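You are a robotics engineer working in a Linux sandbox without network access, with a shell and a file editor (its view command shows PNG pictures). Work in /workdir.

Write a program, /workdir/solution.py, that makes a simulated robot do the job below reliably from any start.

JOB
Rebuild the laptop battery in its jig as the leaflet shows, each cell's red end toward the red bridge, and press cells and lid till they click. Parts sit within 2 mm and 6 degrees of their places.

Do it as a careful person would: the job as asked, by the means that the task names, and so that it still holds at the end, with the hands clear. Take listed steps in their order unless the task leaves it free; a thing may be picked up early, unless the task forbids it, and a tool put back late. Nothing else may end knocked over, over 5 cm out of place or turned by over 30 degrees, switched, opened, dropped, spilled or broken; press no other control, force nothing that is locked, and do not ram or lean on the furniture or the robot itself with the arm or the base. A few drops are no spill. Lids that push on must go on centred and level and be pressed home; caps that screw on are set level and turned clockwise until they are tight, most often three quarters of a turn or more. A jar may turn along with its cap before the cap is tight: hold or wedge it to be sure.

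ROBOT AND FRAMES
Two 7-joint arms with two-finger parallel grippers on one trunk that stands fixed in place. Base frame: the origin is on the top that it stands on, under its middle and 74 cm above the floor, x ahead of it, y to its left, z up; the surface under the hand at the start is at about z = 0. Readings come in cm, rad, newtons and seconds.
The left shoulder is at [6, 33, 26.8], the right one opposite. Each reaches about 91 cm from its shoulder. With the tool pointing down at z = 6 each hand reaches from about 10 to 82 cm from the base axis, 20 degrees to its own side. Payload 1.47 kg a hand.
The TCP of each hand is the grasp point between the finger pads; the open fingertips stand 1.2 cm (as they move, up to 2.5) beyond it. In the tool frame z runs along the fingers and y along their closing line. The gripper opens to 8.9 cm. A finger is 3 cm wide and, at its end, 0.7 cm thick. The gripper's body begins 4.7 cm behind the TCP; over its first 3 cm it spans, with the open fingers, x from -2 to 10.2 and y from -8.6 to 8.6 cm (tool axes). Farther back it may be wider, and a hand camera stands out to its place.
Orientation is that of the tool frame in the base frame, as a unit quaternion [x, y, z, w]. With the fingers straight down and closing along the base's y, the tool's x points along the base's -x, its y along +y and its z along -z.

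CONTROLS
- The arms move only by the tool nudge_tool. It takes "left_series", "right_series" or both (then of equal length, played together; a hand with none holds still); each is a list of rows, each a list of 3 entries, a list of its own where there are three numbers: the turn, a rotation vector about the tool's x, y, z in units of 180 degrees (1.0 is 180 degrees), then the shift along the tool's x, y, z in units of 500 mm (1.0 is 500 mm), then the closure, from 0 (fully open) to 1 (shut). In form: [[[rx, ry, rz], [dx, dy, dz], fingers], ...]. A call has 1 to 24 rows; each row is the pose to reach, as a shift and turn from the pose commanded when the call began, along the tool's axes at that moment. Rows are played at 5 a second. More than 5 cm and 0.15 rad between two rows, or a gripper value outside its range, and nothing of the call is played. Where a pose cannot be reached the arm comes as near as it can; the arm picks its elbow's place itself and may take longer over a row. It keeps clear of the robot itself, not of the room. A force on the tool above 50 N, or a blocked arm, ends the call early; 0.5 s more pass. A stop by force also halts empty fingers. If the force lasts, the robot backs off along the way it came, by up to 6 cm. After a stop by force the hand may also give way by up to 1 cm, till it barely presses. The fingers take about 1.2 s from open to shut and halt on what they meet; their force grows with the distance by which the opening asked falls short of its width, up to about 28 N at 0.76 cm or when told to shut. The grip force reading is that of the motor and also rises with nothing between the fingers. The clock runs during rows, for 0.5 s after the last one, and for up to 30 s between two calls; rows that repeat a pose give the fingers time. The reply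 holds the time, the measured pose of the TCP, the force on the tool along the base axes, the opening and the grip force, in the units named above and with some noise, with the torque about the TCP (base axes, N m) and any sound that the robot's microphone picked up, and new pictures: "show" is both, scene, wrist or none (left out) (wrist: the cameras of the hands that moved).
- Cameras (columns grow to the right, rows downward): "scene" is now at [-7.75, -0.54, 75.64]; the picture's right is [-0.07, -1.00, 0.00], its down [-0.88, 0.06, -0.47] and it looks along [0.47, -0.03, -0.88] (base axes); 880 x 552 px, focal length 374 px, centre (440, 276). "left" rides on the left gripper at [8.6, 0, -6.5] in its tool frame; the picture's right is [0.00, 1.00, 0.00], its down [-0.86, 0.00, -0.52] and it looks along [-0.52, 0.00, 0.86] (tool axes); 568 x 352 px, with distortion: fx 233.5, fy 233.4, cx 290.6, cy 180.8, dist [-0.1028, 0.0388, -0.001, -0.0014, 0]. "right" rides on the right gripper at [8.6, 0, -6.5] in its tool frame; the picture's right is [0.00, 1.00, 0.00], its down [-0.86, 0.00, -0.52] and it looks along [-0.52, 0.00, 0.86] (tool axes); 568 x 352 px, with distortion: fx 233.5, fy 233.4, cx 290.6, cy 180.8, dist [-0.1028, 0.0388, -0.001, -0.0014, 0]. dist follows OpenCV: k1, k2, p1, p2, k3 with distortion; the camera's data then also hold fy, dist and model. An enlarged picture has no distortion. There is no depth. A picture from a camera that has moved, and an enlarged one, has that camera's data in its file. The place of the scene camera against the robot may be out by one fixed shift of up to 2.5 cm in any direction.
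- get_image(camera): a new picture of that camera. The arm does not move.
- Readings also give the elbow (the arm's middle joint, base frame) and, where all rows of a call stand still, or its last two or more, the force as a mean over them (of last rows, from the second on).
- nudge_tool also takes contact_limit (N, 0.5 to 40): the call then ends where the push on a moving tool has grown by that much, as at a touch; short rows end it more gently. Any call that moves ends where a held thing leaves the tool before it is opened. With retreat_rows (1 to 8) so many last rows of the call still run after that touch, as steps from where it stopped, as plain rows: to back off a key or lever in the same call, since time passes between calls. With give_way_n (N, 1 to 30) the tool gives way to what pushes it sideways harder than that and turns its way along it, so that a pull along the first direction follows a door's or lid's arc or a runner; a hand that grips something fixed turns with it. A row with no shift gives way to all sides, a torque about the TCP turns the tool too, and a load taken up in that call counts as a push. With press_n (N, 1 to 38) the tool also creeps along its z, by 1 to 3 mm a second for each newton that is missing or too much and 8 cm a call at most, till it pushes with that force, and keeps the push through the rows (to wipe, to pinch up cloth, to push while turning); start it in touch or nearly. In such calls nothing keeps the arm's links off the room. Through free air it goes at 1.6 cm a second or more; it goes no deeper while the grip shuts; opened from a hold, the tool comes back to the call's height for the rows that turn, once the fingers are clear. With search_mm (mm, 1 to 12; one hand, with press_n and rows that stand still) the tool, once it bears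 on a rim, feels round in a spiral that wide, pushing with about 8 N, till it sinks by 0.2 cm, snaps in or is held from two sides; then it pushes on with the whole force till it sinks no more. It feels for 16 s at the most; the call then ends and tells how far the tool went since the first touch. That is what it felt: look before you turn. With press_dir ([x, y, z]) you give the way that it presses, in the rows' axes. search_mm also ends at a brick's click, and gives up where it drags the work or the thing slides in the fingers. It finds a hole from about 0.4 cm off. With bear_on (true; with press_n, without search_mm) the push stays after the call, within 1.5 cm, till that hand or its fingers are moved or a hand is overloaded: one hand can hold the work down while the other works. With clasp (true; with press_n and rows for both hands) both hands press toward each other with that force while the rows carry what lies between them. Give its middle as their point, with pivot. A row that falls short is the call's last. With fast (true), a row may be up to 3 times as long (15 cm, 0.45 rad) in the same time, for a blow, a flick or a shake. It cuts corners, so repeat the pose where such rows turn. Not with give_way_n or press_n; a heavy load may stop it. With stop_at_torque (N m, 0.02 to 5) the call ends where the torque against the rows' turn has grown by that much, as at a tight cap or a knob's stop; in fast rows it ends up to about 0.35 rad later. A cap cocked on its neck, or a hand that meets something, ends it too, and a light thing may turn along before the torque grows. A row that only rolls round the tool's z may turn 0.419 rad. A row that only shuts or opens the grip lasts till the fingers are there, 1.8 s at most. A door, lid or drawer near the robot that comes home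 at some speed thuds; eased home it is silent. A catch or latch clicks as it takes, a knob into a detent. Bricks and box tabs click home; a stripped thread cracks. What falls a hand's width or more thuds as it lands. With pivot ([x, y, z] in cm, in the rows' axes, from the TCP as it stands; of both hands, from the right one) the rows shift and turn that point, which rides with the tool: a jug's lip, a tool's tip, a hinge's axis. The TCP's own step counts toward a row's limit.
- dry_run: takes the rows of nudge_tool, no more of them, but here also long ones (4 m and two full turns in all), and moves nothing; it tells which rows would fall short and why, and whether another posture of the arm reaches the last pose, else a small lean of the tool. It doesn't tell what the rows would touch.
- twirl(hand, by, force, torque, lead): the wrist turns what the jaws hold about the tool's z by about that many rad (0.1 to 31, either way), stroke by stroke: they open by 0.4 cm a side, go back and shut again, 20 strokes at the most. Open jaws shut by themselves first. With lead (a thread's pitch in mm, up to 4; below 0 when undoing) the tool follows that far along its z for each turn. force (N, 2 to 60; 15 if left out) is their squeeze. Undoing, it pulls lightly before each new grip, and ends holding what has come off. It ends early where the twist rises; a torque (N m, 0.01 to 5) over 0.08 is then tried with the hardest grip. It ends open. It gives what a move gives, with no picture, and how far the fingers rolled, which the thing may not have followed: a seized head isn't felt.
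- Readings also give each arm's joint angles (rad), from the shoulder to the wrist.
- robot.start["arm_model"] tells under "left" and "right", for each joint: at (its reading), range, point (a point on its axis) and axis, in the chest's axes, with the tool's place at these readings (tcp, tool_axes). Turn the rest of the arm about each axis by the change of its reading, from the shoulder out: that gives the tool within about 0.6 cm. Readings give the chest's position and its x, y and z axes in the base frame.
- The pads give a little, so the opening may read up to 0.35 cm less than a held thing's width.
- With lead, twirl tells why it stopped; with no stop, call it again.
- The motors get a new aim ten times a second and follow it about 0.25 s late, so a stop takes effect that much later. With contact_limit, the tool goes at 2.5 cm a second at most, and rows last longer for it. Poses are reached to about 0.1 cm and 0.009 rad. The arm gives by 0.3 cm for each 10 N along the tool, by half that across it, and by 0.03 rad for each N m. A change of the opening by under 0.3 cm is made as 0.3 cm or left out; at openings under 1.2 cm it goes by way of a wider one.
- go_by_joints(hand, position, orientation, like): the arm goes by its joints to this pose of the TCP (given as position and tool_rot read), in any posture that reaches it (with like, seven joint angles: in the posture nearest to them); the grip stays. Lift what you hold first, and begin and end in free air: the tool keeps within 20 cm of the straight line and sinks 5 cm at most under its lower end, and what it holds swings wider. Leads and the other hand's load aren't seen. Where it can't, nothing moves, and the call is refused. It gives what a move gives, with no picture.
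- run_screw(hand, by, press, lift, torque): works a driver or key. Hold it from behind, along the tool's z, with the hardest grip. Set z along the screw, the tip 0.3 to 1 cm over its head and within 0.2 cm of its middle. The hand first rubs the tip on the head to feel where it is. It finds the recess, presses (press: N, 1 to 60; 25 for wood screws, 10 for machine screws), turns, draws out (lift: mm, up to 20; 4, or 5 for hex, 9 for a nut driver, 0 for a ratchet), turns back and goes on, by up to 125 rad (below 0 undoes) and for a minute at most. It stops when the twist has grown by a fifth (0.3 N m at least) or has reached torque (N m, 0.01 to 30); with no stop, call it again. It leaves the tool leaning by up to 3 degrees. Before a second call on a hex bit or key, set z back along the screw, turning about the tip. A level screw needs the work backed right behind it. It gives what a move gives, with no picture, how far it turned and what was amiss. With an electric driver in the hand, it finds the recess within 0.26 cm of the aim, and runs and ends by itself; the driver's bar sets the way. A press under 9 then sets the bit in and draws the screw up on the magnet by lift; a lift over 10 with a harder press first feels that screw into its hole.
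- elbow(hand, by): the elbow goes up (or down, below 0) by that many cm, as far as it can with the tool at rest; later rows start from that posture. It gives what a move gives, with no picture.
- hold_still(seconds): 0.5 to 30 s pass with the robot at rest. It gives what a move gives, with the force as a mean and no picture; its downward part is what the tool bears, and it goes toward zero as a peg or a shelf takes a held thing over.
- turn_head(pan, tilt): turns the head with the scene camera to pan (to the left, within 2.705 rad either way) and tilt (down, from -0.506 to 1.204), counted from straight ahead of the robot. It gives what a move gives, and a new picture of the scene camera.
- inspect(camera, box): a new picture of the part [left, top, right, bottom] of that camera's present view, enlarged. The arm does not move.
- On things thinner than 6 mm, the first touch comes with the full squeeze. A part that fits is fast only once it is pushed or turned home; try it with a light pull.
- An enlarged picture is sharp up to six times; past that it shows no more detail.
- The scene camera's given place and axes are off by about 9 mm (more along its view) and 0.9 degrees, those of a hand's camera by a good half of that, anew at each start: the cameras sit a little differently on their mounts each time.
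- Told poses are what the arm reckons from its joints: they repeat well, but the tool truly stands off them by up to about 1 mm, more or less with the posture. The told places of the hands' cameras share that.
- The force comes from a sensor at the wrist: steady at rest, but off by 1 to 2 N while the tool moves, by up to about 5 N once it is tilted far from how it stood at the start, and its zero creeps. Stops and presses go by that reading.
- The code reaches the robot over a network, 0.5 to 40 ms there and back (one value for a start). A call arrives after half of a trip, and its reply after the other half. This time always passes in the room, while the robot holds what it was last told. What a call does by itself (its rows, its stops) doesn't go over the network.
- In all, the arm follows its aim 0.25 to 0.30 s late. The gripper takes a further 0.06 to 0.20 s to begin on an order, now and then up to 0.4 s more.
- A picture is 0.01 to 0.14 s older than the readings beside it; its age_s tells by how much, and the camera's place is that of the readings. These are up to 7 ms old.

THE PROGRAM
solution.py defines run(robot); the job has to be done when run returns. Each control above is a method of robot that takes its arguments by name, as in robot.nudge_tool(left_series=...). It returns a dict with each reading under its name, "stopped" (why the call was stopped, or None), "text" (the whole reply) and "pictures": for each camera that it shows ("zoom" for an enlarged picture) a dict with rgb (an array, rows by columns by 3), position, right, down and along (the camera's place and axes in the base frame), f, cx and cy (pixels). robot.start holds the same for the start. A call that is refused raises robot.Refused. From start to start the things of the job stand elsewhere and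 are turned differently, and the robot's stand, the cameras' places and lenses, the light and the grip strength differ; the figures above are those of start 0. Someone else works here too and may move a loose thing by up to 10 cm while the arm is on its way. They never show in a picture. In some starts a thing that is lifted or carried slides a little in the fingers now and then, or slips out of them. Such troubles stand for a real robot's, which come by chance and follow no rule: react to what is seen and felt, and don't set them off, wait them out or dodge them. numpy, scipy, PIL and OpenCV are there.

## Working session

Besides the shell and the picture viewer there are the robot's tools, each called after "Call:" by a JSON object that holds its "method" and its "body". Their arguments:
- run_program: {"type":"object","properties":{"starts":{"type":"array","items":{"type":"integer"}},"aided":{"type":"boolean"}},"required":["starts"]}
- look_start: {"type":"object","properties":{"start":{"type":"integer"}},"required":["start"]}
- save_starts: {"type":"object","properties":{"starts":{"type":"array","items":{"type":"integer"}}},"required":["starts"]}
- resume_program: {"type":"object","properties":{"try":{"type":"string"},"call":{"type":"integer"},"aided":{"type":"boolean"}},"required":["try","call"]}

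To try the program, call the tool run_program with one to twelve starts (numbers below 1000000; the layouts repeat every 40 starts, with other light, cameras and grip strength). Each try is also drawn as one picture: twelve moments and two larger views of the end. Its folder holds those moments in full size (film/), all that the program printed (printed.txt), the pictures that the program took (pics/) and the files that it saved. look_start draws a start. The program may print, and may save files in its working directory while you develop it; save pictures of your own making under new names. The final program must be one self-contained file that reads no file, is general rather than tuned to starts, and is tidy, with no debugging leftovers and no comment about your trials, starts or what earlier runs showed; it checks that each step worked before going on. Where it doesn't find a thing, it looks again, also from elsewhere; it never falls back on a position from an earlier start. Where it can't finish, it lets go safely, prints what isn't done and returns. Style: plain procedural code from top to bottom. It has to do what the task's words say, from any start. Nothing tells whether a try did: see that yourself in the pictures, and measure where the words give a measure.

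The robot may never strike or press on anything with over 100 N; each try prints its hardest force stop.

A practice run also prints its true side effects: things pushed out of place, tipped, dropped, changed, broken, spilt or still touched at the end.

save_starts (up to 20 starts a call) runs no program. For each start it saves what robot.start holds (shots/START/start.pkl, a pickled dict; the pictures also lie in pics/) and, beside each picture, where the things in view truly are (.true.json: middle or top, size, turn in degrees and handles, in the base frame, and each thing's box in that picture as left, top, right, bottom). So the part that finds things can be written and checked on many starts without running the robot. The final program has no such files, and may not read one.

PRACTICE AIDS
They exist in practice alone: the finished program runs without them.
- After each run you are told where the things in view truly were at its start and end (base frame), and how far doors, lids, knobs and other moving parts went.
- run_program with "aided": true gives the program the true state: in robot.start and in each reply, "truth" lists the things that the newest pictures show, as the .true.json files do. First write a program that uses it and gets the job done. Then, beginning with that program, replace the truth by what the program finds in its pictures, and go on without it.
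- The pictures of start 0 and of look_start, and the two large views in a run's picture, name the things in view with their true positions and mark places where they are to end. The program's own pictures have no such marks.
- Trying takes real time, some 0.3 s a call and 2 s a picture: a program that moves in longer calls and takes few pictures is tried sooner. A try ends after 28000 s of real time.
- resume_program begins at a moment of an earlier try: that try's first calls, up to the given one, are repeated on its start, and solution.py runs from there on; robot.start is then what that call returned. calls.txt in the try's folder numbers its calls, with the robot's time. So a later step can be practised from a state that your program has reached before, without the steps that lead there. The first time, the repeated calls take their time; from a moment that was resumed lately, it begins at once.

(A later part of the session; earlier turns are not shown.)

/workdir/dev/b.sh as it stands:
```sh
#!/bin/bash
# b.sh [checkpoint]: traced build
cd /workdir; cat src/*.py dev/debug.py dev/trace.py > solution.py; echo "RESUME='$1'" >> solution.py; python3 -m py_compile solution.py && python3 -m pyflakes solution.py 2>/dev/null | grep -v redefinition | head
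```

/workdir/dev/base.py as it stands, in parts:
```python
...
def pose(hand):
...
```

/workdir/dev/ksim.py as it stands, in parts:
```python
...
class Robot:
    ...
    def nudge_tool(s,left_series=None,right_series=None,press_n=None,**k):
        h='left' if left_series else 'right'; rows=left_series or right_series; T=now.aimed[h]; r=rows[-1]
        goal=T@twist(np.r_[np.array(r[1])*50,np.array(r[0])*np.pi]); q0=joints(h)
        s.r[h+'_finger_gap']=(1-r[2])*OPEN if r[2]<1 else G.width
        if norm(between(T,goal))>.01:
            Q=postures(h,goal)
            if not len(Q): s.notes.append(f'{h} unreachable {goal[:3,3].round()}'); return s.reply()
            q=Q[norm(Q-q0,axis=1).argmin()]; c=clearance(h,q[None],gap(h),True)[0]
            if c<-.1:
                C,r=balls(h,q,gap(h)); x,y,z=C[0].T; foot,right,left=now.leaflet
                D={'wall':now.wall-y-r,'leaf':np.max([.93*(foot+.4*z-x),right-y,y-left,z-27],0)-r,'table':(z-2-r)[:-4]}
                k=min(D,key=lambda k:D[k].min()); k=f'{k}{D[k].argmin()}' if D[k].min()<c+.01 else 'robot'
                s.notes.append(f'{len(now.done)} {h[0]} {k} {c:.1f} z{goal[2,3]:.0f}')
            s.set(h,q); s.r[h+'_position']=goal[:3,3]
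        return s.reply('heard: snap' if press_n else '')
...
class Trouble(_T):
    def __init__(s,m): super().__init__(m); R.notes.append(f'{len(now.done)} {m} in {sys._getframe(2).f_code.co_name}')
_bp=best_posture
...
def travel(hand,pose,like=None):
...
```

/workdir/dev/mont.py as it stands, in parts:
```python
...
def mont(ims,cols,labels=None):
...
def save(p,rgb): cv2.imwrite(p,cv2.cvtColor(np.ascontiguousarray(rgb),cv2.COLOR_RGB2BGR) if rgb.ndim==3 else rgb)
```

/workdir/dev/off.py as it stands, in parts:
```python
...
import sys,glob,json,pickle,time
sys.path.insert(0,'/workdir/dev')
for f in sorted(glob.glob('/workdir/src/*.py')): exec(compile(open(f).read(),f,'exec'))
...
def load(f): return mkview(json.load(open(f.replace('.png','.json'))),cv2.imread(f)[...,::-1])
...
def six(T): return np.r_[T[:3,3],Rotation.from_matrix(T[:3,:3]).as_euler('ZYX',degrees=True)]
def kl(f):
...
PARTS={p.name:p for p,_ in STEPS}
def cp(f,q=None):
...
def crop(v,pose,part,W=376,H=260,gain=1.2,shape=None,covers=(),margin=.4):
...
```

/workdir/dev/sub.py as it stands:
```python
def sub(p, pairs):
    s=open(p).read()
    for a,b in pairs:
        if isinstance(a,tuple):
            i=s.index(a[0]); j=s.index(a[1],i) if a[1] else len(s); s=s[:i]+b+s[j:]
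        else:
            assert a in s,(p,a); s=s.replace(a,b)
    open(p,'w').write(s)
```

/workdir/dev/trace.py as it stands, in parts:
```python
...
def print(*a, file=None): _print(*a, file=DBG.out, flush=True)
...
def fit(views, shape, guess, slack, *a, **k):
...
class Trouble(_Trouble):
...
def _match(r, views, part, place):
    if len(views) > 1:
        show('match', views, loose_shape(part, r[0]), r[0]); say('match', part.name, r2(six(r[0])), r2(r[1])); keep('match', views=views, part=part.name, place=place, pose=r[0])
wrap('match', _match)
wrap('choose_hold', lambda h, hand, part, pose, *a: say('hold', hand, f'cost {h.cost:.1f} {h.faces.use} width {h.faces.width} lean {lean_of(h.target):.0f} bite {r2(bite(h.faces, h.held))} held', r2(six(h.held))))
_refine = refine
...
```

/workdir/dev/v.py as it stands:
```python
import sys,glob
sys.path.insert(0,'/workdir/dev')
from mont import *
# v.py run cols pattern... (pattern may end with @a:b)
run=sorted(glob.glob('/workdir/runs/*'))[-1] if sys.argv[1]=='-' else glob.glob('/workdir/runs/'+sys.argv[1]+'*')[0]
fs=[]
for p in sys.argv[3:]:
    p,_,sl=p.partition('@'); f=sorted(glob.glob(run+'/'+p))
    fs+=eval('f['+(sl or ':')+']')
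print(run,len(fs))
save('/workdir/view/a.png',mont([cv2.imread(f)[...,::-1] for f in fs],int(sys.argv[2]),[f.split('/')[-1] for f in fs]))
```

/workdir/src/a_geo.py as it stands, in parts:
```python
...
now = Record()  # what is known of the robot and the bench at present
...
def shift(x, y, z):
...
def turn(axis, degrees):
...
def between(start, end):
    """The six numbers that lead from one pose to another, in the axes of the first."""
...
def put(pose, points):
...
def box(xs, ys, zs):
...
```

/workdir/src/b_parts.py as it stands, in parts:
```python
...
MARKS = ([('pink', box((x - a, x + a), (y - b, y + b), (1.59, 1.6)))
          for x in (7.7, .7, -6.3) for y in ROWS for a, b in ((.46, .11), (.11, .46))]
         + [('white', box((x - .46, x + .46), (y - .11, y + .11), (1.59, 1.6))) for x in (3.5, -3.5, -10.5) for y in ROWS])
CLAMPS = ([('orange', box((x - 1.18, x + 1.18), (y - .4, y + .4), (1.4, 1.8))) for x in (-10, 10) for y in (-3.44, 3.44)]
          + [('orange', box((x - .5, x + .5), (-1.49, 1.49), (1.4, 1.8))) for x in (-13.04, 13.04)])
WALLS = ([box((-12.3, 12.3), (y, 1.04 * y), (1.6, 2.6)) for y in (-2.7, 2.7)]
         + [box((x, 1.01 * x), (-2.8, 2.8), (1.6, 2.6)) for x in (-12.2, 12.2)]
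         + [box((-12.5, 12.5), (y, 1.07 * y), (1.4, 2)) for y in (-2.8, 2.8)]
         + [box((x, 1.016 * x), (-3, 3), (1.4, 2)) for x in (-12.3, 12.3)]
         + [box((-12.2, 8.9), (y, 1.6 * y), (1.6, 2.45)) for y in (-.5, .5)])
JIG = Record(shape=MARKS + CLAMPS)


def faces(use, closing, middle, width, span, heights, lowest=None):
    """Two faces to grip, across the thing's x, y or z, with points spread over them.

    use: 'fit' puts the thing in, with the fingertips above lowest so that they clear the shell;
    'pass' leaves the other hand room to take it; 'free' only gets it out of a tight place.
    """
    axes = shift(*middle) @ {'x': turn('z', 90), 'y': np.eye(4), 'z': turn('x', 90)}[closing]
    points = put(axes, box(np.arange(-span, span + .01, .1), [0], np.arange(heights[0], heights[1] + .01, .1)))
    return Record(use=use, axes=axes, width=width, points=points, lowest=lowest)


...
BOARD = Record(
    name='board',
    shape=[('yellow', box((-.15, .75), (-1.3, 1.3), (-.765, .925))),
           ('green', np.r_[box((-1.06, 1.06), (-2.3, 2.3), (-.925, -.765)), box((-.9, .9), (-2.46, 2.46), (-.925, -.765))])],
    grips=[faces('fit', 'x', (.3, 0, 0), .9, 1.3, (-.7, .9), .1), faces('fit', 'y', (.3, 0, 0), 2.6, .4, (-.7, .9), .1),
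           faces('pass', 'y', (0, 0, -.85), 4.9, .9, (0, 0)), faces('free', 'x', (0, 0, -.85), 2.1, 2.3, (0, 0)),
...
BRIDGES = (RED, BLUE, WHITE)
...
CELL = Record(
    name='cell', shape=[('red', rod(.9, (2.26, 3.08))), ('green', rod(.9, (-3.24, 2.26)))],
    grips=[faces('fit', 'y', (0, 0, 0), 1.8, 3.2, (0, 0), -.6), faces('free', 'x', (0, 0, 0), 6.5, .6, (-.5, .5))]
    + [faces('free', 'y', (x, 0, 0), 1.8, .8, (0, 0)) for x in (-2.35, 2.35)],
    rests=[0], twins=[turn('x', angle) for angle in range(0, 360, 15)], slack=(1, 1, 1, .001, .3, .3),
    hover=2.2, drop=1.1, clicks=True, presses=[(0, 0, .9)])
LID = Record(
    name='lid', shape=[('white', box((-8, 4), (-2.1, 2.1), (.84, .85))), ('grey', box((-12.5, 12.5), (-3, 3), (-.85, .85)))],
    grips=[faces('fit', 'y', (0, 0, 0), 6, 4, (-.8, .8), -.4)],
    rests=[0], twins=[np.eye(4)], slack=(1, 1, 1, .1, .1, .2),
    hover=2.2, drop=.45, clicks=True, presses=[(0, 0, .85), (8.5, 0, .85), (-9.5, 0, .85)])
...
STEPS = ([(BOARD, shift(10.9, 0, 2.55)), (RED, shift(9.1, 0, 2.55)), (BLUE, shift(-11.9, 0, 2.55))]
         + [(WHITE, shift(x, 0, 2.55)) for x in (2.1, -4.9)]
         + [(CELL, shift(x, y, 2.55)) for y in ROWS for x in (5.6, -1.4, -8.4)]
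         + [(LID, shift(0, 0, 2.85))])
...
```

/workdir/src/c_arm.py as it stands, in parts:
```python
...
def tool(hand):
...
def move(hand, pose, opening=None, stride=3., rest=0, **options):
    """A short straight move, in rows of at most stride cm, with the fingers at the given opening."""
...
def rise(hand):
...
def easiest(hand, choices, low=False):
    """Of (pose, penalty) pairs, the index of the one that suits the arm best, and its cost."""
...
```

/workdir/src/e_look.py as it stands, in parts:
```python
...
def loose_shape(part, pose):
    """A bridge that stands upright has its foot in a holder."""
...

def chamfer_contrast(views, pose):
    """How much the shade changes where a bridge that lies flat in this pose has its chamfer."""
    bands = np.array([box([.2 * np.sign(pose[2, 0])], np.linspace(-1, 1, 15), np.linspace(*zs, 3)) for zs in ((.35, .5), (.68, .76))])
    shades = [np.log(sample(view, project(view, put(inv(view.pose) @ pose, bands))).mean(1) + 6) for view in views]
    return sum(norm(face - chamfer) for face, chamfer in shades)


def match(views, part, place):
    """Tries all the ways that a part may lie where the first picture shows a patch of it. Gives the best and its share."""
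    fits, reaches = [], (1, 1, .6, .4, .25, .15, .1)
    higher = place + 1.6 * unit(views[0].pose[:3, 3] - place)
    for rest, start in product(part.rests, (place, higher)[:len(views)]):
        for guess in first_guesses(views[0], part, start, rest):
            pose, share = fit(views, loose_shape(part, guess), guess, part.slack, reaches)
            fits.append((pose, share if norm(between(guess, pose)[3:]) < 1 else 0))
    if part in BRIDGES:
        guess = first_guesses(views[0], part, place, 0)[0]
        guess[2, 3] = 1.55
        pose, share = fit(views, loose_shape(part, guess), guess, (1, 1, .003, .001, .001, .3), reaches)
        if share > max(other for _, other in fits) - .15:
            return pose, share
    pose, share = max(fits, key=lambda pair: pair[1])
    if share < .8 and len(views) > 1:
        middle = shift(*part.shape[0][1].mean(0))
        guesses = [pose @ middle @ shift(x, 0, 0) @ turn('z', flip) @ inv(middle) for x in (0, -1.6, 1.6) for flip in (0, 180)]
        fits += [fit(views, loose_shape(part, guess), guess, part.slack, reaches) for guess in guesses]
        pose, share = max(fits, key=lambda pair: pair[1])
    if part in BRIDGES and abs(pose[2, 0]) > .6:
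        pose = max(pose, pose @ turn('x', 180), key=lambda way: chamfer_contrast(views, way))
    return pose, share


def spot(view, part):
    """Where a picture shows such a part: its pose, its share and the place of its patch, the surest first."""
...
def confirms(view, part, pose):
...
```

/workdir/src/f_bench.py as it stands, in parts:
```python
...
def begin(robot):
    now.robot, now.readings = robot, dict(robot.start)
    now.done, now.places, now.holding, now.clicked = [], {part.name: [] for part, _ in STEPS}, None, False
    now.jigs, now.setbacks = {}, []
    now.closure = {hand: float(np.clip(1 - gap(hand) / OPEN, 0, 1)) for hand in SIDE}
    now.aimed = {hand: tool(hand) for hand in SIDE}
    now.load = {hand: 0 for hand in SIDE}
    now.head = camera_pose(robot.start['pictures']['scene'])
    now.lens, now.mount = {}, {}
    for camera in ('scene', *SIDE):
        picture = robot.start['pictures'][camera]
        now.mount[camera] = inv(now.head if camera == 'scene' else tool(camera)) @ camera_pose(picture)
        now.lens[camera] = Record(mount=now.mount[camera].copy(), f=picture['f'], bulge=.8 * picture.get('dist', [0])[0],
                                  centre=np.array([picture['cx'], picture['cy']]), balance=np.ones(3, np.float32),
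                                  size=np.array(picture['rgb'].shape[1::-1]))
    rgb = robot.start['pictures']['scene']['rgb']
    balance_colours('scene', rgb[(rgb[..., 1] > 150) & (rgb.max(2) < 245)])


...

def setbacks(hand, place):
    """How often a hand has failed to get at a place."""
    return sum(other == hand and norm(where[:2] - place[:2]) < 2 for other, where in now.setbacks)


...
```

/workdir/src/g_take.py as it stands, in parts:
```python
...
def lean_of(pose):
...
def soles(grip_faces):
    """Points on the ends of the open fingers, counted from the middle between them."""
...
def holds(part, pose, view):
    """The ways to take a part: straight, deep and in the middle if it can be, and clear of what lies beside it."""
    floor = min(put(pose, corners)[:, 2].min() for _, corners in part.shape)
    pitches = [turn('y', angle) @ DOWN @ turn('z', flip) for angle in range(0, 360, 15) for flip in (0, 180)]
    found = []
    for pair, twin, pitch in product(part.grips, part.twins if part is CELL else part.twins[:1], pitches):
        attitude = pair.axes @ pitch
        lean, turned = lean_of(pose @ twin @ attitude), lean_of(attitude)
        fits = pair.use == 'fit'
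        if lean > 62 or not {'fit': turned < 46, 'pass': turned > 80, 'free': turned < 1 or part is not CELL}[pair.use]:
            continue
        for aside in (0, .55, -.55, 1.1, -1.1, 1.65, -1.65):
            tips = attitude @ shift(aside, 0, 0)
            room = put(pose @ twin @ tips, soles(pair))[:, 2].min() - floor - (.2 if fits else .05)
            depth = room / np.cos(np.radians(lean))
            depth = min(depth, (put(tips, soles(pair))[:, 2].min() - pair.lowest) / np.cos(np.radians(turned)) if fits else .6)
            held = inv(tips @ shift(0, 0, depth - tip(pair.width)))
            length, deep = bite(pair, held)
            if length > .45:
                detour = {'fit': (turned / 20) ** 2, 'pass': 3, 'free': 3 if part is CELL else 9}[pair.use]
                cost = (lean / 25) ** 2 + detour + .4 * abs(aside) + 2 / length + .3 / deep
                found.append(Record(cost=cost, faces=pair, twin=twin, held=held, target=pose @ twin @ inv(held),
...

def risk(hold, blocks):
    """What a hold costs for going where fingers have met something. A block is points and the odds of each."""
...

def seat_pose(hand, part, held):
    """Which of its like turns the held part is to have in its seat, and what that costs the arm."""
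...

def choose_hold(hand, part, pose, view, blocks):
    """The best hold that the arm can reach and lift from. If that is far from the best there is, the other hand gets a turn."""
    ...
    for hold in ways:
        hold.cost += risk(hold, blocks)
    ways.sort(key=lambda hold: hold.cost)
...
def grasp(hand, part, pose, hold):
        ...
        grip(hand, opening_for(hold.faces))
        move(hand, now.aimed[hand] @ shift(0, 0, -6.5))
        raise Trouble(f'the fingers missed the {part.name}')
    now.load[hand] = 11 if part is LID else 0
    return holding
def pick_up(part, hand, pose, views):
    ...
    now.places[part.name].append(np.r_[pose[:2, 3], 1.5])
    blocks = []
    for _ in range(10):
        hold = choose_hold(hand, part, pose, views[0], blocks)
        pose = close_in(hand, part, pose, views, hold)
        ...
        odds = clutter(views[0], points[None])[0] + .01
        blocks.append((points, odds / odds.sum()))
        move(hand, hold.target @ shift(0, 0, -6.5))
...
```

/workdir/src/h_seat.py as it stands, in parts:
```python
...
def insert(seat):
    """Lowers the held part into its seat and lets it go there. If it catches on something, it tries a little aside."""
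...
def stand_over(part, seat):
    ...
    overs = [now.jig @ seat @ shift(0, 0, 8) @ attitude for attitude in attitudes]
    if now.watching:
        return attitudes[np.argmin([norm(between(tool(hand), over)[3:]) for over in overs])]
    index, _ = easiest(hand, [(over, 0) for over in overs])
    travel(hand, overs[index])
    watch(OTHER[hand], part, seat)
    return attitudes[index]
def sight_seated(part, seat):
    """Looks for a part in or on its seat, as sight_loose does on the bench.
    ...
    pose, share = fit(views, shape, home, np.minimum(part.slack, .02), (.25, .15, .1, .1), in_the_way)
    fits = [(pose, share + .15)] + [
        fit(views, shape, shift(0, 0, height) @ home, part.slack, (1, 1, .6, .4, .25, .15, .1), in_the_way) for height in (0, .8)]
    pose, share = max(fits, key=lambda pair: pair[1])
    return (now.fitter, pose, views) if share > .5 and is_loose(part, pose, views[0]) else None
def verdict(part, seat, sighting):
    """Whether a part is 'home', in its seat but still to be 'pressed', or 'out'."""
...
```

```bash
cd /workdir; cat > /tmp/e3.py <<'E'
import sys; sys.path.insert(0,'/workdir/dev')
from sub import sub
sub('src/b_parts.py',[('return Record(use=use, axes','return Record(name=(use, closing), use=use, axes')])
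sub('src/f_bench.py',[('''def setbacks(hand, place):
    """How often a hand has failed to get at a place."""
    return sum(other == hand and''','''def setbacks(means, place):
    """How often a hand, or a pair of faces, has failed at a place."""
    return sum(other == means and''')])
sub('src/g_take.py',[('+ .3 / deep','+ (.5 / deep) ** 2'),
('hold.cost += risk(hold, blocks)','hold.cost += risk(hold, blocks) + 3 * setbacks(hold.faces.name, pose[:3, 3])'),
('''        move(hand, now.aimed[hand] @ shift(0, 0, -6.5))
        raise Trouble(f'the fingers missed''','''        move(hand, now.aimed[hand] @ shift(0, 0, -6.5))
        now.setbacks.append((hold.faces.name, pose[:3, 3]))
        raise Trouble(f'the fingers missed''')])
E
python3 /tmp/e3.py; cat > dev/t27.py <<'E'
exec(open('/workdir/dev/off.py').read())
# redo spot + match on all kept two-view sightings and compare with what the run got
n=0
for f in sorted(glob.glob('runs/01[78]_*/keep_*_match.pkl')):
    d=kl(f)
    if sys.argv[1] not in d['part']: continue
    part=PARTS[d['part']]; V=d['views']; p0=d['pose']; s0=fit(V,loose_shape(part,p0),p0,[.03]*3+[.005]*3,[.1])[1]
    r=[x for x in spot(V[0],part) if x[1]>.5 and confirms(V[0],part,x[0])]
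    if not r: print(f,'NONE'); continue
    p1,s1,patch=min(r,key=lambda x:norm(x[0][:2,3]-p0[:2,3])-8*x[1]); p,s=match(V,part,patch); n+=1
    pb,sb=match(V,part,d['place'])
    if norm(p[:3,3]-p0[:3,3])>.25 or s<.8 or norm(pb[:3,3]-p[:3,3])>.25: print(f[5:-10],d['part'],round(s0,2),six(p0).round(1),'->',round(s1,2),round(s,2),six(p).round(1),round(sb,2),flush=True)
print(n)
E
time python3 dev/t27.py lid;  time python3 dev/t27.py board; sed -n '/STEP 7/,/STEP 9/p' runs/018_start50/trace.txt | grep -vE "refine|jig|spot" | cut -c1-130 | head -60
```

```text
018_start55/keep_0508 lid 0.68 [ 31.8 -36.7   1.4 180.    0.1   0.1] -> 1.0 1.0 [ 35.8 -36.7   1.4  -0.    0.   -0.4] 1.0
018_start60/keep_0422 lid 0.67 [  32.2  -31.     1.4 -178.    -0.    -0. ] -> 1.0 1.0 [ 36.2 -30.9   1.4   2.   -0.1  -0.1] 1.0
018_start72/keep_0402 lid 0.61 [ 34.2 -26.8   1.3   0.1  -0.    0.3] -> 1.0 0.98 [ 35.9 -26.8   1.4   0.   -0.3  -0.3] 0.98
19
017_start2/keep_0043 board 0.81 [ 49.9 -27.1   1.7  55.3  83.8  79.4] -> 0.89 0.71 [  49.9  -27.     1.7  -71.2  -82.4 -132.7] 0.81
018_start45/keep_0045 board 0.75 [ 45.2 -19.5   1.5   8.2   0.1   0.2] -> 0.91 0.75 [ 45.2 -19.5   1.5   8.2   0.1   0.2] 0.75
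018_start72/keep_0040 board 0.77 [ 45.9 -20.2   1.4  78.9  -0.1  -0.1] -> 0.88 0.77 [ 45.9 -20.2   1.4  78.9  -0.1  -0.1] 0.77
22
#270 t=405 STEP 7 cell
#279 t=423 match cell [22.67 13.08  1.8  58.49  5.33 -0.07] 0.93
#279 t=423 hold left cost 4.8 final True width 1.8 lean 16 bite [2.7  0.51] held [ -1.65   0.     1.99 180.     0.   180.  ]
#284 t=433 reach True [-0.01 -0.04  0.   -0.25  0.1  -0.04]
#285 t=435 grasp gap 1.8
#294 t=450   held moved [-0.11  0.01  0.13 -0.   -0.65 -0.16] [0.83]
#296 t=455   let go at [-8.32  1.82  2.98 -0.14 -0.06  0.16]
#300 t=457   seated [ 0.05 -0.09 -0.03 -0.   -0.09 -0.01] [0.64, 0.87, 0.87] pressed
#300 t=457   press
#305 t=466 heard: snap 15
#309 t=467   seated [ 0.01 -0.01 -0.   -0.   -0.13 -0.19] [0.83, 0.84, 0.85] home
== checkpoint 8_309 at call 309
#309 t=467 STEP 8 cell
#316 t=477 match cell [ 31.29   5.57   0.93 165.28   0.13   0.  ] 0.95
#316 t=477 hold left cost 6.0 final True width 1.8 lean 0 bite [2.7 0.6] held [ -1.65   0.     1.9  180.     0.   180.  ]
#322 t=487 reach False [-0.03 -0.02 -1.61  0.14  0.08 -0.13]
#323 t=489 hold left cost 7.6 final False width 6.5 lean 0 bite [1.5 1.1] held [ -0.     0.     1.37  90.     0.   180.  ]
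#329 t=501 reach False [ 0.02 -0.03 -1.13 -0.15  0.17 -0.3 ]
#330 t=502 hold left cost 7.7 final True width 1.8 lean 0 bite [2.7 0.6] held [  1.65   0.     1.9  180.     0.   180.  ]
#336 t=512 reach False [-0.02  0.03 -1.09  0.15  0.01  0.05]
#337 t=513 hold left cost 10.5 final False width 1.8 lean 0 bite [1.6 0.6] held [ -2.9   0.    1.9 180.    0.  180. ]
#343 t=521 reach False [ 0.03  0.05 -1.56  0.14  0.17  0.11]
#344 t=522 hold left cost 11.5 final False width 1.8 lean 0 bite [1.  0.6] held [  3.45   0.     1.9  180.     0.   180.  ]
#350 t=532 reach False [ 0.03  0.01 -0.69  0.05  0.06 -0.03]
#351 t=533 hold left cost 12.1 final False width 6.5 lean 15 bite [0.95 1.1 ] held [  1.65   0.     1.37  90.     0.   180.  ]
#357 t=544 reach False [-0.01 -0.01 -0.6  -0.03  0.02  0.23]
#358 t=545 hold left cost 12.4 final False width 6.5 lean 15 bite [0.95 1.1 ] held [ -1.65   0.     1.37  90.     0.   180.  ]
#364 t=555 reach False [-0.   -0.03 -0.97  0.06  0.09  0.03]
#365 t=556 hold left cost 15.5 final False width 1.8 lean 0 bite [0.5 0.6] held [  4.    0.    1.9   0.    0.  180. ]
#371 t=566 reach False [ 0.08 -0.04 -1.1  -0.17  0.   -0.09]
#372 t=567 hold left cost 16.7 final True width 1.8 lean 15 bite [2.7  0.21] held [ -0.55   0.     2.29   0.     0.   180.  ]
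#378 t=575 reach False [ 0.    0.04 -1.76  0.01 -0.09  0.17]
#379 t=576 hold left cost 17.6 final False width 6.5 lean 30 bite [1.2 1.1] held [ -1.1   -0.     1.37 -90.     0.   180.  ]
#388 t=593 reach False [ 0.04 -0.05 -1.38 -0.13 -0.   -0.05]
#389 t=594 TROUBLE the fingers cannot get at the cell
fit_part: the fingers cannot get at the cell
#401 t=615 match cell [38.88 30.89  0.93 -0.96  0.09 -0.  ] 0.98
#401 t=615 hold left cost 3.8 final True width 1.8 lean 0 bite [2.7 0.6] held [ -0.    0.    1.9   0.    0.  180. ]
#406 t=626 reach True [-0.03 -0.01  0.    0.12 -0.13 -0.02]
#407 t=627 grasp gap 1.8
#416 t=641   held moved [ 0.05 -0.02 -0.    0.   -0.29 -0.17] [0.83]
#418 t=645   let go at [ 5.66 -1.75  3.15  0.13 -0.07  0.15]
#422 t=648   seated [-0.    0.02 -0.01  0.    1.32 -0.18] [0.78, 0.86, 0.86] pressed
#422 t=648   press
#426 t=655 heard: snap 8
#430 t=656   seated [ 0.01  0.01 -0.    0.    0.78 -0.87] [0.87, 0.87, 0.87] home
== checkpoint 9_430 at call 430
#430 t=656 STEP 9 cell
real	0m11.329s
user	0m11.296s
sys	0m0.212s

real	0m32.899s
user	0m32.833s
sys	0m0.284s
```

```bash
cd /workdir; sed -n '/STEP 9/,/STEP 11/p' runs/018_start50/trace.txt | grep -E "match|hold|reach|TROUBLE|put down" | cut -c1-130 | head -50; python3 dev/v.py 018_start50 3 'fit_0316_match*' 'fit_0319_close_2*' ; cat > dev/t28.py <<'E'
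exec(open('/workdir/dev/off.py').read())
d=kl('runs/017_start2/keep_0043_match.pkl'); V=d['views']; part=BOARD; p0=d['pose']
ims=[crop(v,p0,part,shape=part.shape) for v in V]
for p1,s1,patch in spot(V[0],part):
    p,s=match(V,part,patch); print(s1,s,patch,six(p),np.degrees(norm(between(p,p0)[3:])))
    if s>.5: ims+=[crop(v,p,part,shape=part.shape) for v in V]
save('view/b.png',mont(ims,4))
E
python3 dev/t28.py
```

```text
#438 t=669 match cell [43.81 12.24  1.8   4.57 -5.48 -0.03] 0.99
#438 t=669 hold left cost 4.4 final True width 1.8 lean 5 bite [2.7 0.6] held [  0.    0.    1.9 180.    0.  180. ]
#444 t=680 reach True [-0.01  0.02 -0.04 -0.25  0.33  0.06]
#482 t=736 match cell [ 31.35   5.44   0.79 165.19  -0.83  -0.03] 0.9
#482 t=736 hold right cost 6.2 final True width 1.8 lean 1 bite [2.7 0.6] held [ -1.65   0.     1.9  180.     0.   180.  ]
#488 t=745 reach False [ 0.02  0.01 -1.61 -0.01 -0.15 -0.31]
#489 t=746 hold right cost 6.5 final True width 1.8 lean 1 bite [2.7 0.6] held [  1.65   0.     1.9  180.     0.   180.  ]
#495 t=754 reach False [ 0.02 -0.   -1.19 -0.12 -0.16 -0.37]
#496 t=755 hold right cost 7.4 final False width 6.5 lean 1 bite [1.5 1.1] held [  0.    -0.     1.37 -90.     0.   180.  ]
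#502 t=766 reach False [ 0.01 -0.03 -1.23 -0.13 -0.02  0.01]
#503 t=767 hold right cost 10.5 final False width 1.8 lean 1 bite [1.1 0.6] held [ -3.45   0.     1.9  180.     0.   180.  ]
#509 t=777 reach False [-0.02  0.04 -1.36  0.07  0.28  0.33]
#510 t=778 hold right cost 10.8 final False width 1.8 lean 1 bite [1.  0.6] held [  3.45   0.     1.9  180.     0.   180.  ]
#516 t=786 reach False [ 0.03  0.06 -0.68  0.09  0.15 -0.17]
#517 t=787 hold right cost 12.1 final False width 6.5 lean 15 bite [0.95 1.1 ] held [  1.65  -0.     1.37 -90.     0.   180.  ]
#523 t=798 reach False [-0.02  0.   -1.07 -0.04  0.07  0.02]
#524 t=799 hold right cost 12.8 final False width 6.5 lean 1 bite [0.95 1.1 ] held [ -1.65  -0.     1.37 -90.     0.   180.  ]
#530 t=808 reach False [ 0.   -0.02 -0.85 -0.28  0.04 -0.07]
#531 t=809 hold right cost 14.7 final True width 1.8 lean 1 bite [2.7 0.6] held [ -0.    0.    1.9   0.    0.  180. ]
#537 t=820 reach False [ 0.03  0.04 -1.7   0.22  0.14  0.08]
#538 t=820 hold right cost 17.3 final False width 1.8 lean 1 bite [0.5 0.6] held [ -4.   -0.    1.9   0.    0.  180. ]
#544 t=829 reach False [-0.01  0.02 -0.75  0.23  0.24  0.08]
#545 t=830 hold right cost 18.5 final False width 6.5 lean 30 bite [0.95 1.1 ] held [ -1.65  -0.     1.37 -90.     0.   180.  ]
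#551 t=842 reach True [-0.1  -0.03 -0.07  0.07  0.25 -0.04]
#554 t=846 put down
#566 t=861 match cell [  20.92  -10.43    0.83 -103.27    0.88    0.01] 0.98
#566 t=861 hold right cost 4.3 final True width 1.8 lean 1 bite [2.7 0.6] held [  0.    0.    1.9 180.    0.  180. ]
#571 t=872 reach True [ 0.01 -0.   -0.03  0.1   0.05  0.05]
/workdir/runs/018_start50 3
0.8946326682489775 0.7141308956858697 [ 50.058 -27.058   1.7  ] [  49.854  -27.007    1.738  -71.204  -82.369 -132.735] 179.4858055202392
```

View /workdir/view/a.png

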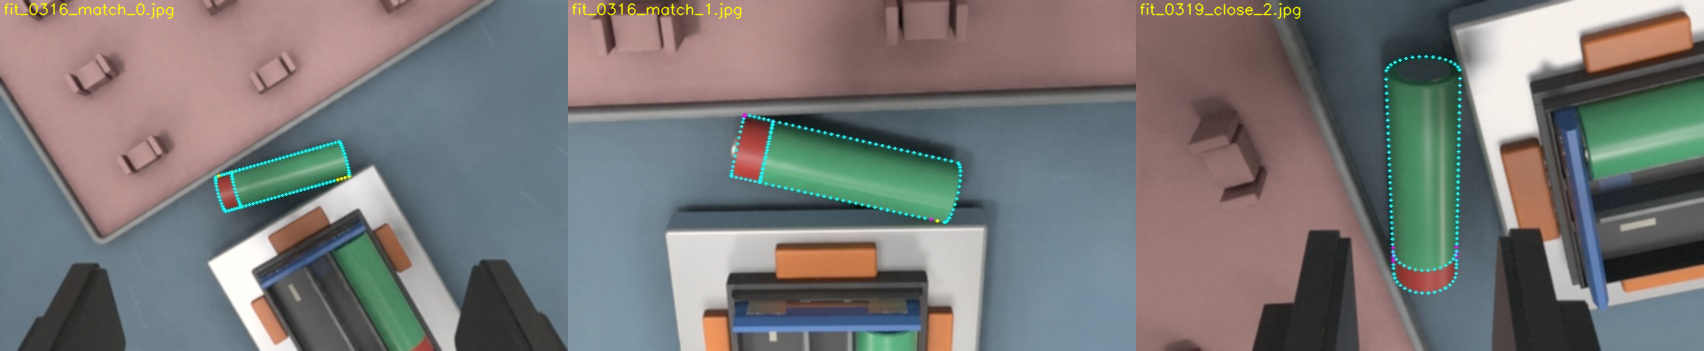

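View /workdir/view/b.png

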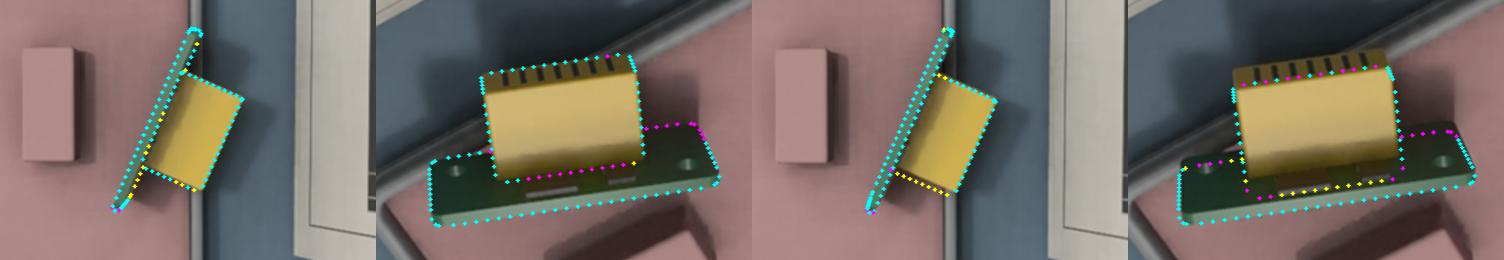

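```bash
cd /workdir; python3 - <<'E'
import json
T=json.load(open('shots/10/pics/000_scene.true.json'))['things']
for t in T:
    if 'jig' in t['name'] or 'tray' in t['name'] or 'shell' in t['name']: print({k:v for k,v in t.items() if k!='box'})
E
cat > dev/t29.py <<'E'
exec(open('/workdir/dev/off.py').read())
# board: best share the right way round and flipped
R=(1,1,.6,.4,.25,.15,.1)
for f in sorted(glob.glob('runs/01[78]_*/keep_*_close.pkl')+glob.glob('runs/016_*/keep_*_data.pkl')):
    d=kl(f)
    if d['part']!='board': continue
    V=d['views']
    if len(V)<3: continue
    if 'pose' in d: p0=d['pose']
    else:
        c=np.array(d['truth']['centre']); r=[x for x in spot(V[0],BOARD) if norm(x[0][:2,3]-c[:2])<5]; p0=match(V[:2],BOARD,max(r,key=lambda x:x[1])[2])[0]
    out=[]
    for W in (V[:2],V):
        for flip in (0,180):
            out.append(max(fit(W,BOARD.shape,p0@shift(x,0,0)@turn('z',flip),BOARD.slack,r)[1] for x in (0,.3,.6) for r in (R,R[3:])))
    print(f[5:24],six(p0)[3:].round(),np.round(out,2),flush=True)
E
time python3 dev/t29.py
```

```text
{'name': 'cell tray', 'centre': [33.4, 16.8, 1.0], 'size': [19.0, 24.0, 2.0], 'yaw': -89.0, 'tilt': 0, 'foot_top_z': [0.0, 2.0]}
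{'name': 'battery shell', 'centre': [30.8, -10.2, 2.0], 'size': [25.0, 6.0, 1.2], 'yaw': -90.0, 'tilt': 0, 'foot_top_z': [1.4, 2.6]}
{'name': 'pack jig', 'centre': [30.8, -10.2, 1.0], 'size': [28.0, 9.6, 1.9], 'yaw': -90.0, 'tilt': 0, 'foot_top_z': [0.0, 1.9]}
016_start14/keep_00 [-1. -0.  0.] [0.84 0.58 0.87 0.64]
016_start15/keep_00 [-157.    6.    3.] [0.91 0.55 0.86 0.55]
016_start20/keep_00 [-17. -27.   9.] [0.92 0.68 0.95 0.62]
016_start31/keep_00 [-6.  1. -0.] [0.9  0.7  0.93 0.63]
016_start35/keep_00 [44. 18. -0.] [0.98 0.59 0.97 0.56]
016_start5/keep_003 [8. 0. 0.] [0.78 0.62 0.84 0.6 ]
016_start8/keep_004 [167.  27.  -8.] [1.   0.64 0.99 0.59]
016_start9/keep_004 [132.   0.  -0.] [0.91 0.7  0.89 0.65]
017_start0/keep_004 [-2.  1. -0.] [0.83 0.69 0.86 0.65]
017_start13/keep_00 [-179.    1.  -15.] [0.98 0.62 0.96 0.61]
017_start13/keep_00 [ -5.  79. 179.] [0.83 0.6  0.87 0.64]
017_start2/keep_004 [55. 84. 79.] [0.82 0.76 0.91 0.72]
017_start22/keep_00 [-2. -0.  0.] [0.94 0.64 0.92 0.57]
017_start27/keep_00 [ 9.  0. -0.] [0.83 0.71 0.85 0.66]
017_start39/keep_00 [-0.  1.  0.] [0.79 0.66 0.82 0.64]
018_start13/keep_00 [-179.    0.  -16.] [0.9  0.62 0.94 0.59]
018_start13/keep_00 [-147.   -0.   -0.] [0.98 0.61 0.95 0.6 ]
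018_start44/keep_00 [0. 1. 1.] [0.81 0.62 0.9  0.6 ]
018_start45/keep_00 [8. 0. 0.] [0.75 0.63 0.78 0.63]
018_start48/keep_00 [168.  26.  -7.] [0.98 0.57 0.99 0.57]
018_start48/keep_00 [168.  26.  -7.] [0.98 0.58 0.75 0.46]
018_start48/keep_00 [170.  29.  -0.] [0.96 0.61 0.96 0.6 ]
018_start50/keep_00 [100.   2. -14.] [0.84 0.61 0.89 0.61]
018_start53/keep_00 [-179.    1.  -15.] [0.96 0.58 0.97 0.59]
018_start53/keep_00 [-179.   -0.    0.] [0.95 0.59 0.94 0.59]
018_start55/keep_00 [-157.    7.    3.] [0.85 0.59 0.9  0.6 ]
018_start58/keep_00 [-3. -0. -0.] [0.96 0.61 0.96 0.58]
018_start59/keep_00 [4. 0. 0.] [0.8  0.67 0.83 0.6 ]
018_start60/keep_00 [-17. -28.  10.] [0.99 0.65 0.88 0.58]
018_start72/keep_00 [79. -0. -0.] [0.77 0.53 0.81 0.6 ]
018_start78/keep_00 [-81.  -0.   0.] [0.98 0.6  0.89 0.53]
real	0m22.065s
user	0m21.555s
sys	0m0.473s
```

```bash
cd /workdir; cat > /tmp/e4.py <<'E'
import sys; sys.path.insert(0,'/workdir/dev')
from sub import sub
sub('src/e_look.py',[(('''    if share < .8 and len(views) > 1:''','''    if part in BRIDGES and abs'''),'''    if len(views) > 1:
        fits += [fit(views, loose_shape(part, guess), guess, part.slack, reaches[3:]) for guess in look_alikes(part, pose)]
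        pose, share = max(fits, key=lambda pair: pair[1])
'''),
('''def chamfer_contrast(''','''def look_alikes(part, pose):
    """The poses that are easily mistaken for one another: end for end, or shifted along."""
    offset = part.shape[0][1][:, 0].mean()
    return [pose @ shift(x, 0, 0) @ turn('z', flip) for x in {-offset, 0, offset, 2 * offset} for flip in (0, 180)]


def chamfer_contrast(''')])
sub('src/b_parts.py',[('''JIG = Record(shape=MARKS + CLAMPS)
''','''PLATE = box((-14, 14), (-4.8, 4.8), (0, 1.4))
JIG = Record(shape=MARKS + CLAMPS)
''')])
sub('src/g_take.py',[(('def risk(','def seat_pose('),'''def risk(hold):
    """What a hold costs for going where the jig stands, or where fingers have met something before."""
    in_jig = put(inv(now.jig), hold.soles)
    total = 15 * any(((in_jig > corners.min(0) - .1) & (in_jig < corners.max(0) + .1)).all(1).any()
                     for corners in [PLATE] + WALLS + [corners for _, corners in CLAMPS])
    for points, odds in now.blocks:
        if norm(points.mean(0) - hold.soles.mean(0)) < 10:
            apart = hold.soles[:, None] - points
            under = ((norm(apart[..., :2], axis=2) < .45) & (apart[..., 2] < 0)).any(0)
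            total -= 3 * np.log(1.02 - odds @ under)
    return total


'''),
('def choose_hold(hand, part, pose, view, blocks):','def choose_hold(hand, part, pose, view):'),
('risk(hold, blocks) +','risk(hold) +'),
('''    blocks = []
''',''),('choose_hold(hand, part, pose, views[0], blocks)','choose_hold(hand, part, pose, views[0])'),
('        blocks.append(','        now.blocks.append(')])
sub('src/f_bench.py',[('now.jigs, now.setbacks = {}, []','now.jigs, now.setbacks, now.blocks = {}, [], []')])
E
python3 /tmp/e4.py; cat > dev/t30.py <<'E'
exec(open('/workdir/dev/off.py').read())
R=(1,1,.6,.4,.25,.15,.1); out=[]
for f in sorted(glob.glob('runs/01[78]_*/keep_*_match.pkl')):
    d=kl(f)
    if d['part'] not in ('board','lid'): continue
    part=PARTS[d['part']]; V=d['views']; p0,s0=match(V,part,d['place'])
    for x in (0,.3,.6) if part is BOARD else (-4,):
        w,sw=fit(V,part.shape,p0@shift(x,0,0)@turn('z',180),part.slack,R)
        p,s=max([(w,sw)]+[fit(V,part.shape,g,part.slack,R[3:]) for g in look_alikes(part,w)],key=lambda x:x[1])
        if norm(between(p,p0)[3:])>.5: print(f,x,s0,sw,s)
    out.append(round(s0,2))
print(out)
# wedged cell
cp('runs/018_start50/cp_8_309.pkl'); now.blocks=[]; d=kl('runs/018_start50/keep_0316_match.pkl')
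H=holds(CELL,d['pose'],d['views'][0]); t=time.time()
for h in H: h.cost+=risk(h)
print(len(H),time.time()-t)
for h in sorted(H,key=lambda h:h.cost)[:16:2]: print(h.faces.name,round(h.cost,1),round(lean_of(h.target)),six(h.held).round(1))
E
time python3 dev/t30.py
```

```text
runs/017_start2/keep_0043_match.pkl 0 0.8141587771745226 0.7085102249777523 0.714053003387454
[np.float64(0.84), np.float64(0.99), np.float64(0.98), np.float64(0.83), np.float64(0.81), np.float64(1.0), np.float64(0.94), np.float64(0.98), np.float64(0.82), np.float64(0.98), np.float64(0.87), np.float64(0.99), np.float64(0.91), np.float64(0.98), np.float64(1.0), np.float64(0.85), np.float64(1.0), np.float64(0.75), np.float64(0.94), np.float64(0.98), np.float64(0.96), np.float64(0.99), np.float64(0.85), np.float64(0.99), np.float64(0.96), np.float64(0.95), np.float64(0.97), np.float64(0.93), np.float64(0.86), np.float64(1.0), np.float64(0.89), np.float64(0.96), np.float64(1.0), np.float64(0.8), np.float64(0.99), np.float64(0.99), np.float64(0.96), np.float64(0.81), np.float64(0.77), np.float64(0.99), np.float64(0.99)]
284 0.017708301544189453
('free', 'x') 7.4 0 [ -1.1  -0.    1.4 -90.    0.  180. ]
('free', 'x') 7.8 15 [ -1.1  -0.    1.4 -90.    0.  180. ]
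('free', 'x') 8.4 0 [  1.6   0.    1.4  90.    0.  180. ]
('free', 'y') 8.5 0 [  2.9   0.    1.9 180.    0.  180. ]
('free', 'x') 8.5 15 [ -1.1  -0.    1.8 -90.    0.  180. ]
('free', 'x') 8.8 30 [ -1.1  -0.    1.4 -90.    0.  180. ]
('free', 'y') 8.9 0 [  3.4   0.    1.9 180.    0.  180. ]
('free', 'x') 8.9 15 [  1.6   0.    1.4  90.    0.  180. ]
real	0m34.703s
user	0m33.874s
sys	0m0.373s
```

```bash
cd /workdir; cat > /tmp/e5.py <<'E'
import sys; sys.path.insert(0,'/workdir/dev')
from sub import sub
sub('src/h_seat.py',[('''    fits = [(pose, share + .15)] + [
        fit(views, shape, shift(0, 0, height) @ home, part.slack, (1, 1, .6, .4, .25, .15, .1), in_the_way) for height in (0, .8)]
''','''    fits = [(pose, share + .15)] + [fit(views, shape, home @ off, part.slack, (1, 1, .6, .4, .25, .15, .1), in_the_way)
                                    for off in (shift(0, 0, 0), shift(0, 0, .8), turn('z', 180))]
''')])
E
python3 /tmp/e5.py; cat > dev/t31.py <<'E'
exec(open('/workdir/dev/off.py').read())
R={}
stand_over=lambda *a:0
look_from_both=lambda *a:V
for f in sorted(glob.glob('runs/01[78]_*/keep_*_mis.pkl')):
    d=kl(f); part=PARTS[d['part']]; seat=d['seat']; now.jig=d['jig']; V=d['views']
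    k=[i for i,(p,s) in enumerate(STEPS) if np.allclose(s,seat)][0]; now.done=STEPS[:k]
    now.fitter,now.clicked,now.presses,now.leaflet,now.wall,now.back='left',True,0,(55,-20,20),60,70
    r=sight_seated(part,seat); v=verdict(part,seat,r); R[k,v]=R.get((k,v),0)+1
    if v!='home': print(f[5:],k,v,r and six(inv(now.jig@seat)@r[1]).round(2))
    if part in (BOARD,CELL,LID) and v=='home':
        s2=seat@turn('z',180); v=verdict(part,s2,sight_seated(part,s2)); R[k,'flipped '+v]=R.get((k,'flipped '+v),0)+1
print(sorted(R.items()))
E
time python3 dev/t31.py; python3 dev/ksim.py "range(1,40,6)" 250
```

```text
017_start0/keep_0457_mis.pkl 11 pressed [-0.01 -0.04  0.07 -0.12  0.73 -0.62]
017_start2/keep_0445_mis.pkl 11 pressed [-0.02  0.02  0.1  -0.1   0.52 -0.42]
017_start22/keep_0474_mis.pkl 11 pressed [-0.06 -0.04  0.07 -0.46  1.06 -0.23]
017_start27/keep_0463_mis.pkl 11 pressed [-0.05  0.01  0.05 -0.17  0.81 -0.72]
017_start39/keep_0430_mis.pkl 11 pressed [-0.04  0.05  0.14  0.15  0.27 -0.79]
018_start13/keep_0559_mis.pkl 11 pressed [-0.04 -0.    0.06  0.06  0.72 -0.66]
018_start44/keep_0430_mis.pkl 10 out None
018_start44/keep_0520_mis.pkl 11 pressed [-0.03  0.03  0.18  0.03  0.   -0.91]
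018_start48/keep_0298_mis.pkl 6 out None
018_start48/keep_0543_mis.pkl 11 pressed [-0.05  0.    0.06 -0.1   0.7  -0.82]
018_start50/keep_0621_mis.pkl 11 pressed [-0.04 -0.02  0.07 -0.28  0.7  -0.6 ]
018_start53/keep_0586_mis.pkl 11 pressed [-0.03  0.01  0.04 -0.34  1.04 -0.86]
018_start55/keep_0549_mis.pkl 11 pressed [-0.    0.    0.06 -0.13  0.68 -0.39]
018_start58/keep_0429_mis.pkl 11 pressed [ 0.01  0.02  0.09 -0.37  0.66 -0.26]
018_start59/keep_0468_mis.pkl 11 pressed [-0.01 -0.02  0.07 -0.12  0.67 -0.28]
018_start60/keep_0492_mis.pkl 11 out None
018_start60/keep_0523_mis.pkl 11 pressed [ 0.04 -0.02  0.13  0.15 -0.06 -0.83]
018_start72/keep_0425_mis.pkl 11 pressed [-0.01  0.03  0.03 -0.26  0.85 -0.68]
018_start78/keep_0098_mis.pkl 1 out None
018_start78/keep_0115_mis.pkl 1 out None
018_start78/keep_0131_mis.pkl 1 out None
018_start78/keep_0147_mis.pkl 1 out None
018_start78/keep_0163_mis.pkl 1 out None
018_start78/keep_0179_mis.pkl 1 out None
018_start78/keep_0195_mis.pkl 1 out None
018_start78/keep_0211_mis.pkl 1 out None
018_start78/keep_0227_mis.pkl 1 out None
[((0, 'flipped out'), 18), ((0, 'home'), 18), ((1, 'home'), 17), ((1, 'out'), 9), ((2, 'home'), 17), ((3, 'home'), 17), ((4, 'home'), 17), ((5, 'flipped out'), 34), ((5, 'home'), 34), ((6, 'flipped out'), 34), ((6, 'home'), 34), ((6, 'out'), 1), ((7, 'flipped out'), 34), ((7, 'home'), 34), ((8, 'flipped out'), 33), ((8, 'home'), 33), ((9, 'flipped out'), 32), ((9, 'home'), 32), ((10, 'flipped out'), 32), ((10, 'home'), 32), ((10, 'out'), 1), ((11, 'flipped out'), 17), ((11, 'home'), 17), ((11, 'out'), 1), ((11, 'pressed'), 15)]
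1 done 12 calls 334 path 79 7s r1 r1 l2 l1 r2 l2 r2 r2 l2 l2 l2 r2 | 
7 done 12 calls 326 path 82 7s r3 r1 l1 r2 r1 r3 l2 r2 l2 l2 l2 r1 | 
13 done 12 calls 340 path 88 7s r1 r2 l3 l2 r3 l2 r2 l3 r3 l2 l2 r2 | 7 l wall8 -0.3 z11 ; 11 r robot -0.3 z9 ; 11 r robot -0.6 z6 ; 11 r robot -0.3 z9 ; 11 r robot -0.4 z11
19 done 12 calls 373 path 99 11s r1 r1 l2 l2 r3 l3 l2 l2 l2 l7 l2 r10 r2 | 8 the right hand has no good way to take the cell in pick_up ; 8 l wall8 -0.4 z11 ; 10 the left arm has no clear way in travel ; 10 r robot -5.1 z8 ; 10 r robot -6.1 z5 ; 10 r robot -5.1 z8 ; 10 r robot -4.2 z11
25 done 12 calls 326 path 83 7s r1 r1 l2 r3 r1 r2 r3 l2 l2 l2 l2 r1 | 
31 done 12 calls 334 path 86 7s r1 r1 l1 r2 r1 r2 r2 r2 l4 l2 l2 r1 | 
37 done 12 calls 323 path 79 8s r1 r1 l2 r3 r2 r2 l2 l2 l2 l2 l2 r1 | 
real	0m57.755s
user	0m56.812s
sys	0m0.542s
```

```bash
cd /workdir; sed -i "s/k=f'{k}{D\[k\].argmin()}' if D\[k\].min()<c+.01 else 'robot'/k=f'{k}{D[k].argmin()}' if D[k].min()<c+.01 else 'robot' if clearance(h,q[None],gap(h),True,True)[0]<c+.01 else 'other'/; s/s.notes.append(f'{len(now.done)} {h\[0\]} {k} {c:.1f} z{goal\[2,3\]:.0f}')/s.notes.append(f'{len(now.done)} {h[0]} {k} {c:.1f} z{goal[2,3]:.0f} {sys._getframe(3).f_code.co_name}'+(f' {goal[:3,3].round()} q{q.round(1)} from{q0.round(1)}' if c<-2 else ''))/; s/R.notes.append(f'{len(now.done)} {m} in {sys._getframe(2).f_code.co_name}')/R.notes.append(f'{len(now.done)} {m} in {sys._getframe(2).f_code.co_name}<{sys._getframe(3).f_code.co_name}')/" dev/ksim.py; python3 dev/ksim.py "[19]" 1500
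```

```text
19 done 12 calls 373 path 99 11s r1 r1 l2 l2 r3 l3 l2 l2 l2 l7 l2 r10 r2 | 8 the right hand has no good way to take the cell in pick_up<fetch ; 8 l wall8 -0.4 z11 carry ; 10 the left arm has no clear way in travel<succeeds ; 10 r robot -5.1 z8 press [24.  3.  8.] q[-0.5 -0.7  1.6  2.4  0.9  1.   2. ] from[-0.2 -0.2  1.   2.7  1.2  0.8  1.5] ; 10 r robot -6.1 z5 press [24.  3.  5.] q[-0.6 -0.7  1.7  2.4  1.   0.9  2. ] from[-0.5 -0.7  1.6  2.4  0.9  1.   2. ] ; 10 r robot -5.1 z8 press [24.  3.  8.] q[-0.5 -0.7  1.6  2.4  0.9  1.   2. ] from[-0.6 -0.7  1.7  2.4  1.   0.9  2. ] ; 10 r robot -4.2 z11 press [24.  3. 11.] q[-0.5 -0.7  1.5  2.4  0.9  1.   2. ] from[-0.5 -0.7  1.6  2.4  0.9  1.   2. ]
```

```bash
cd /workdir; cat > /tmp/e6.py <<'E'
import sys; sys.path.insert(0,'/workdir/dev')
from sub import sub
sub('src/h_seat.py',[('''    if now.watching:
        return attitudes[np.argmin([norm(between(tool(hand), over)[3:]) for over in overs])]
    index, _ = easiest(hand, [(over, 0) for over in overs])
    travel(hand, overs[index])
''','''    for attitude, over in zip(attitudes, overs):
        if now.watching and norm(between(tool(hand), over)[3:]) < .35:
            return attitude
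    index, _ = easiest(hand, [(over, 0) for over in overs])
    rise(hand)
    travel(hand, overs[index])
''')])
E
python3 /tmp/e6.py; python3 dev/ksim.py "[19]" 600; dev/b.sh; rm -rf runs/00* runs/01[0-4]*
```

```text
19 done 12 calls 378 path 100 11s r1 r1 l2 l2 r3 l3 l2 l2 l2 l7 l2 r10 r2 | 8 the right hand has no good way to take the cell in pick_up<fetch ; 8 l wall8 -0.4 z11 carry ; 10 the left arm has no clear way in travel<succeeds
```

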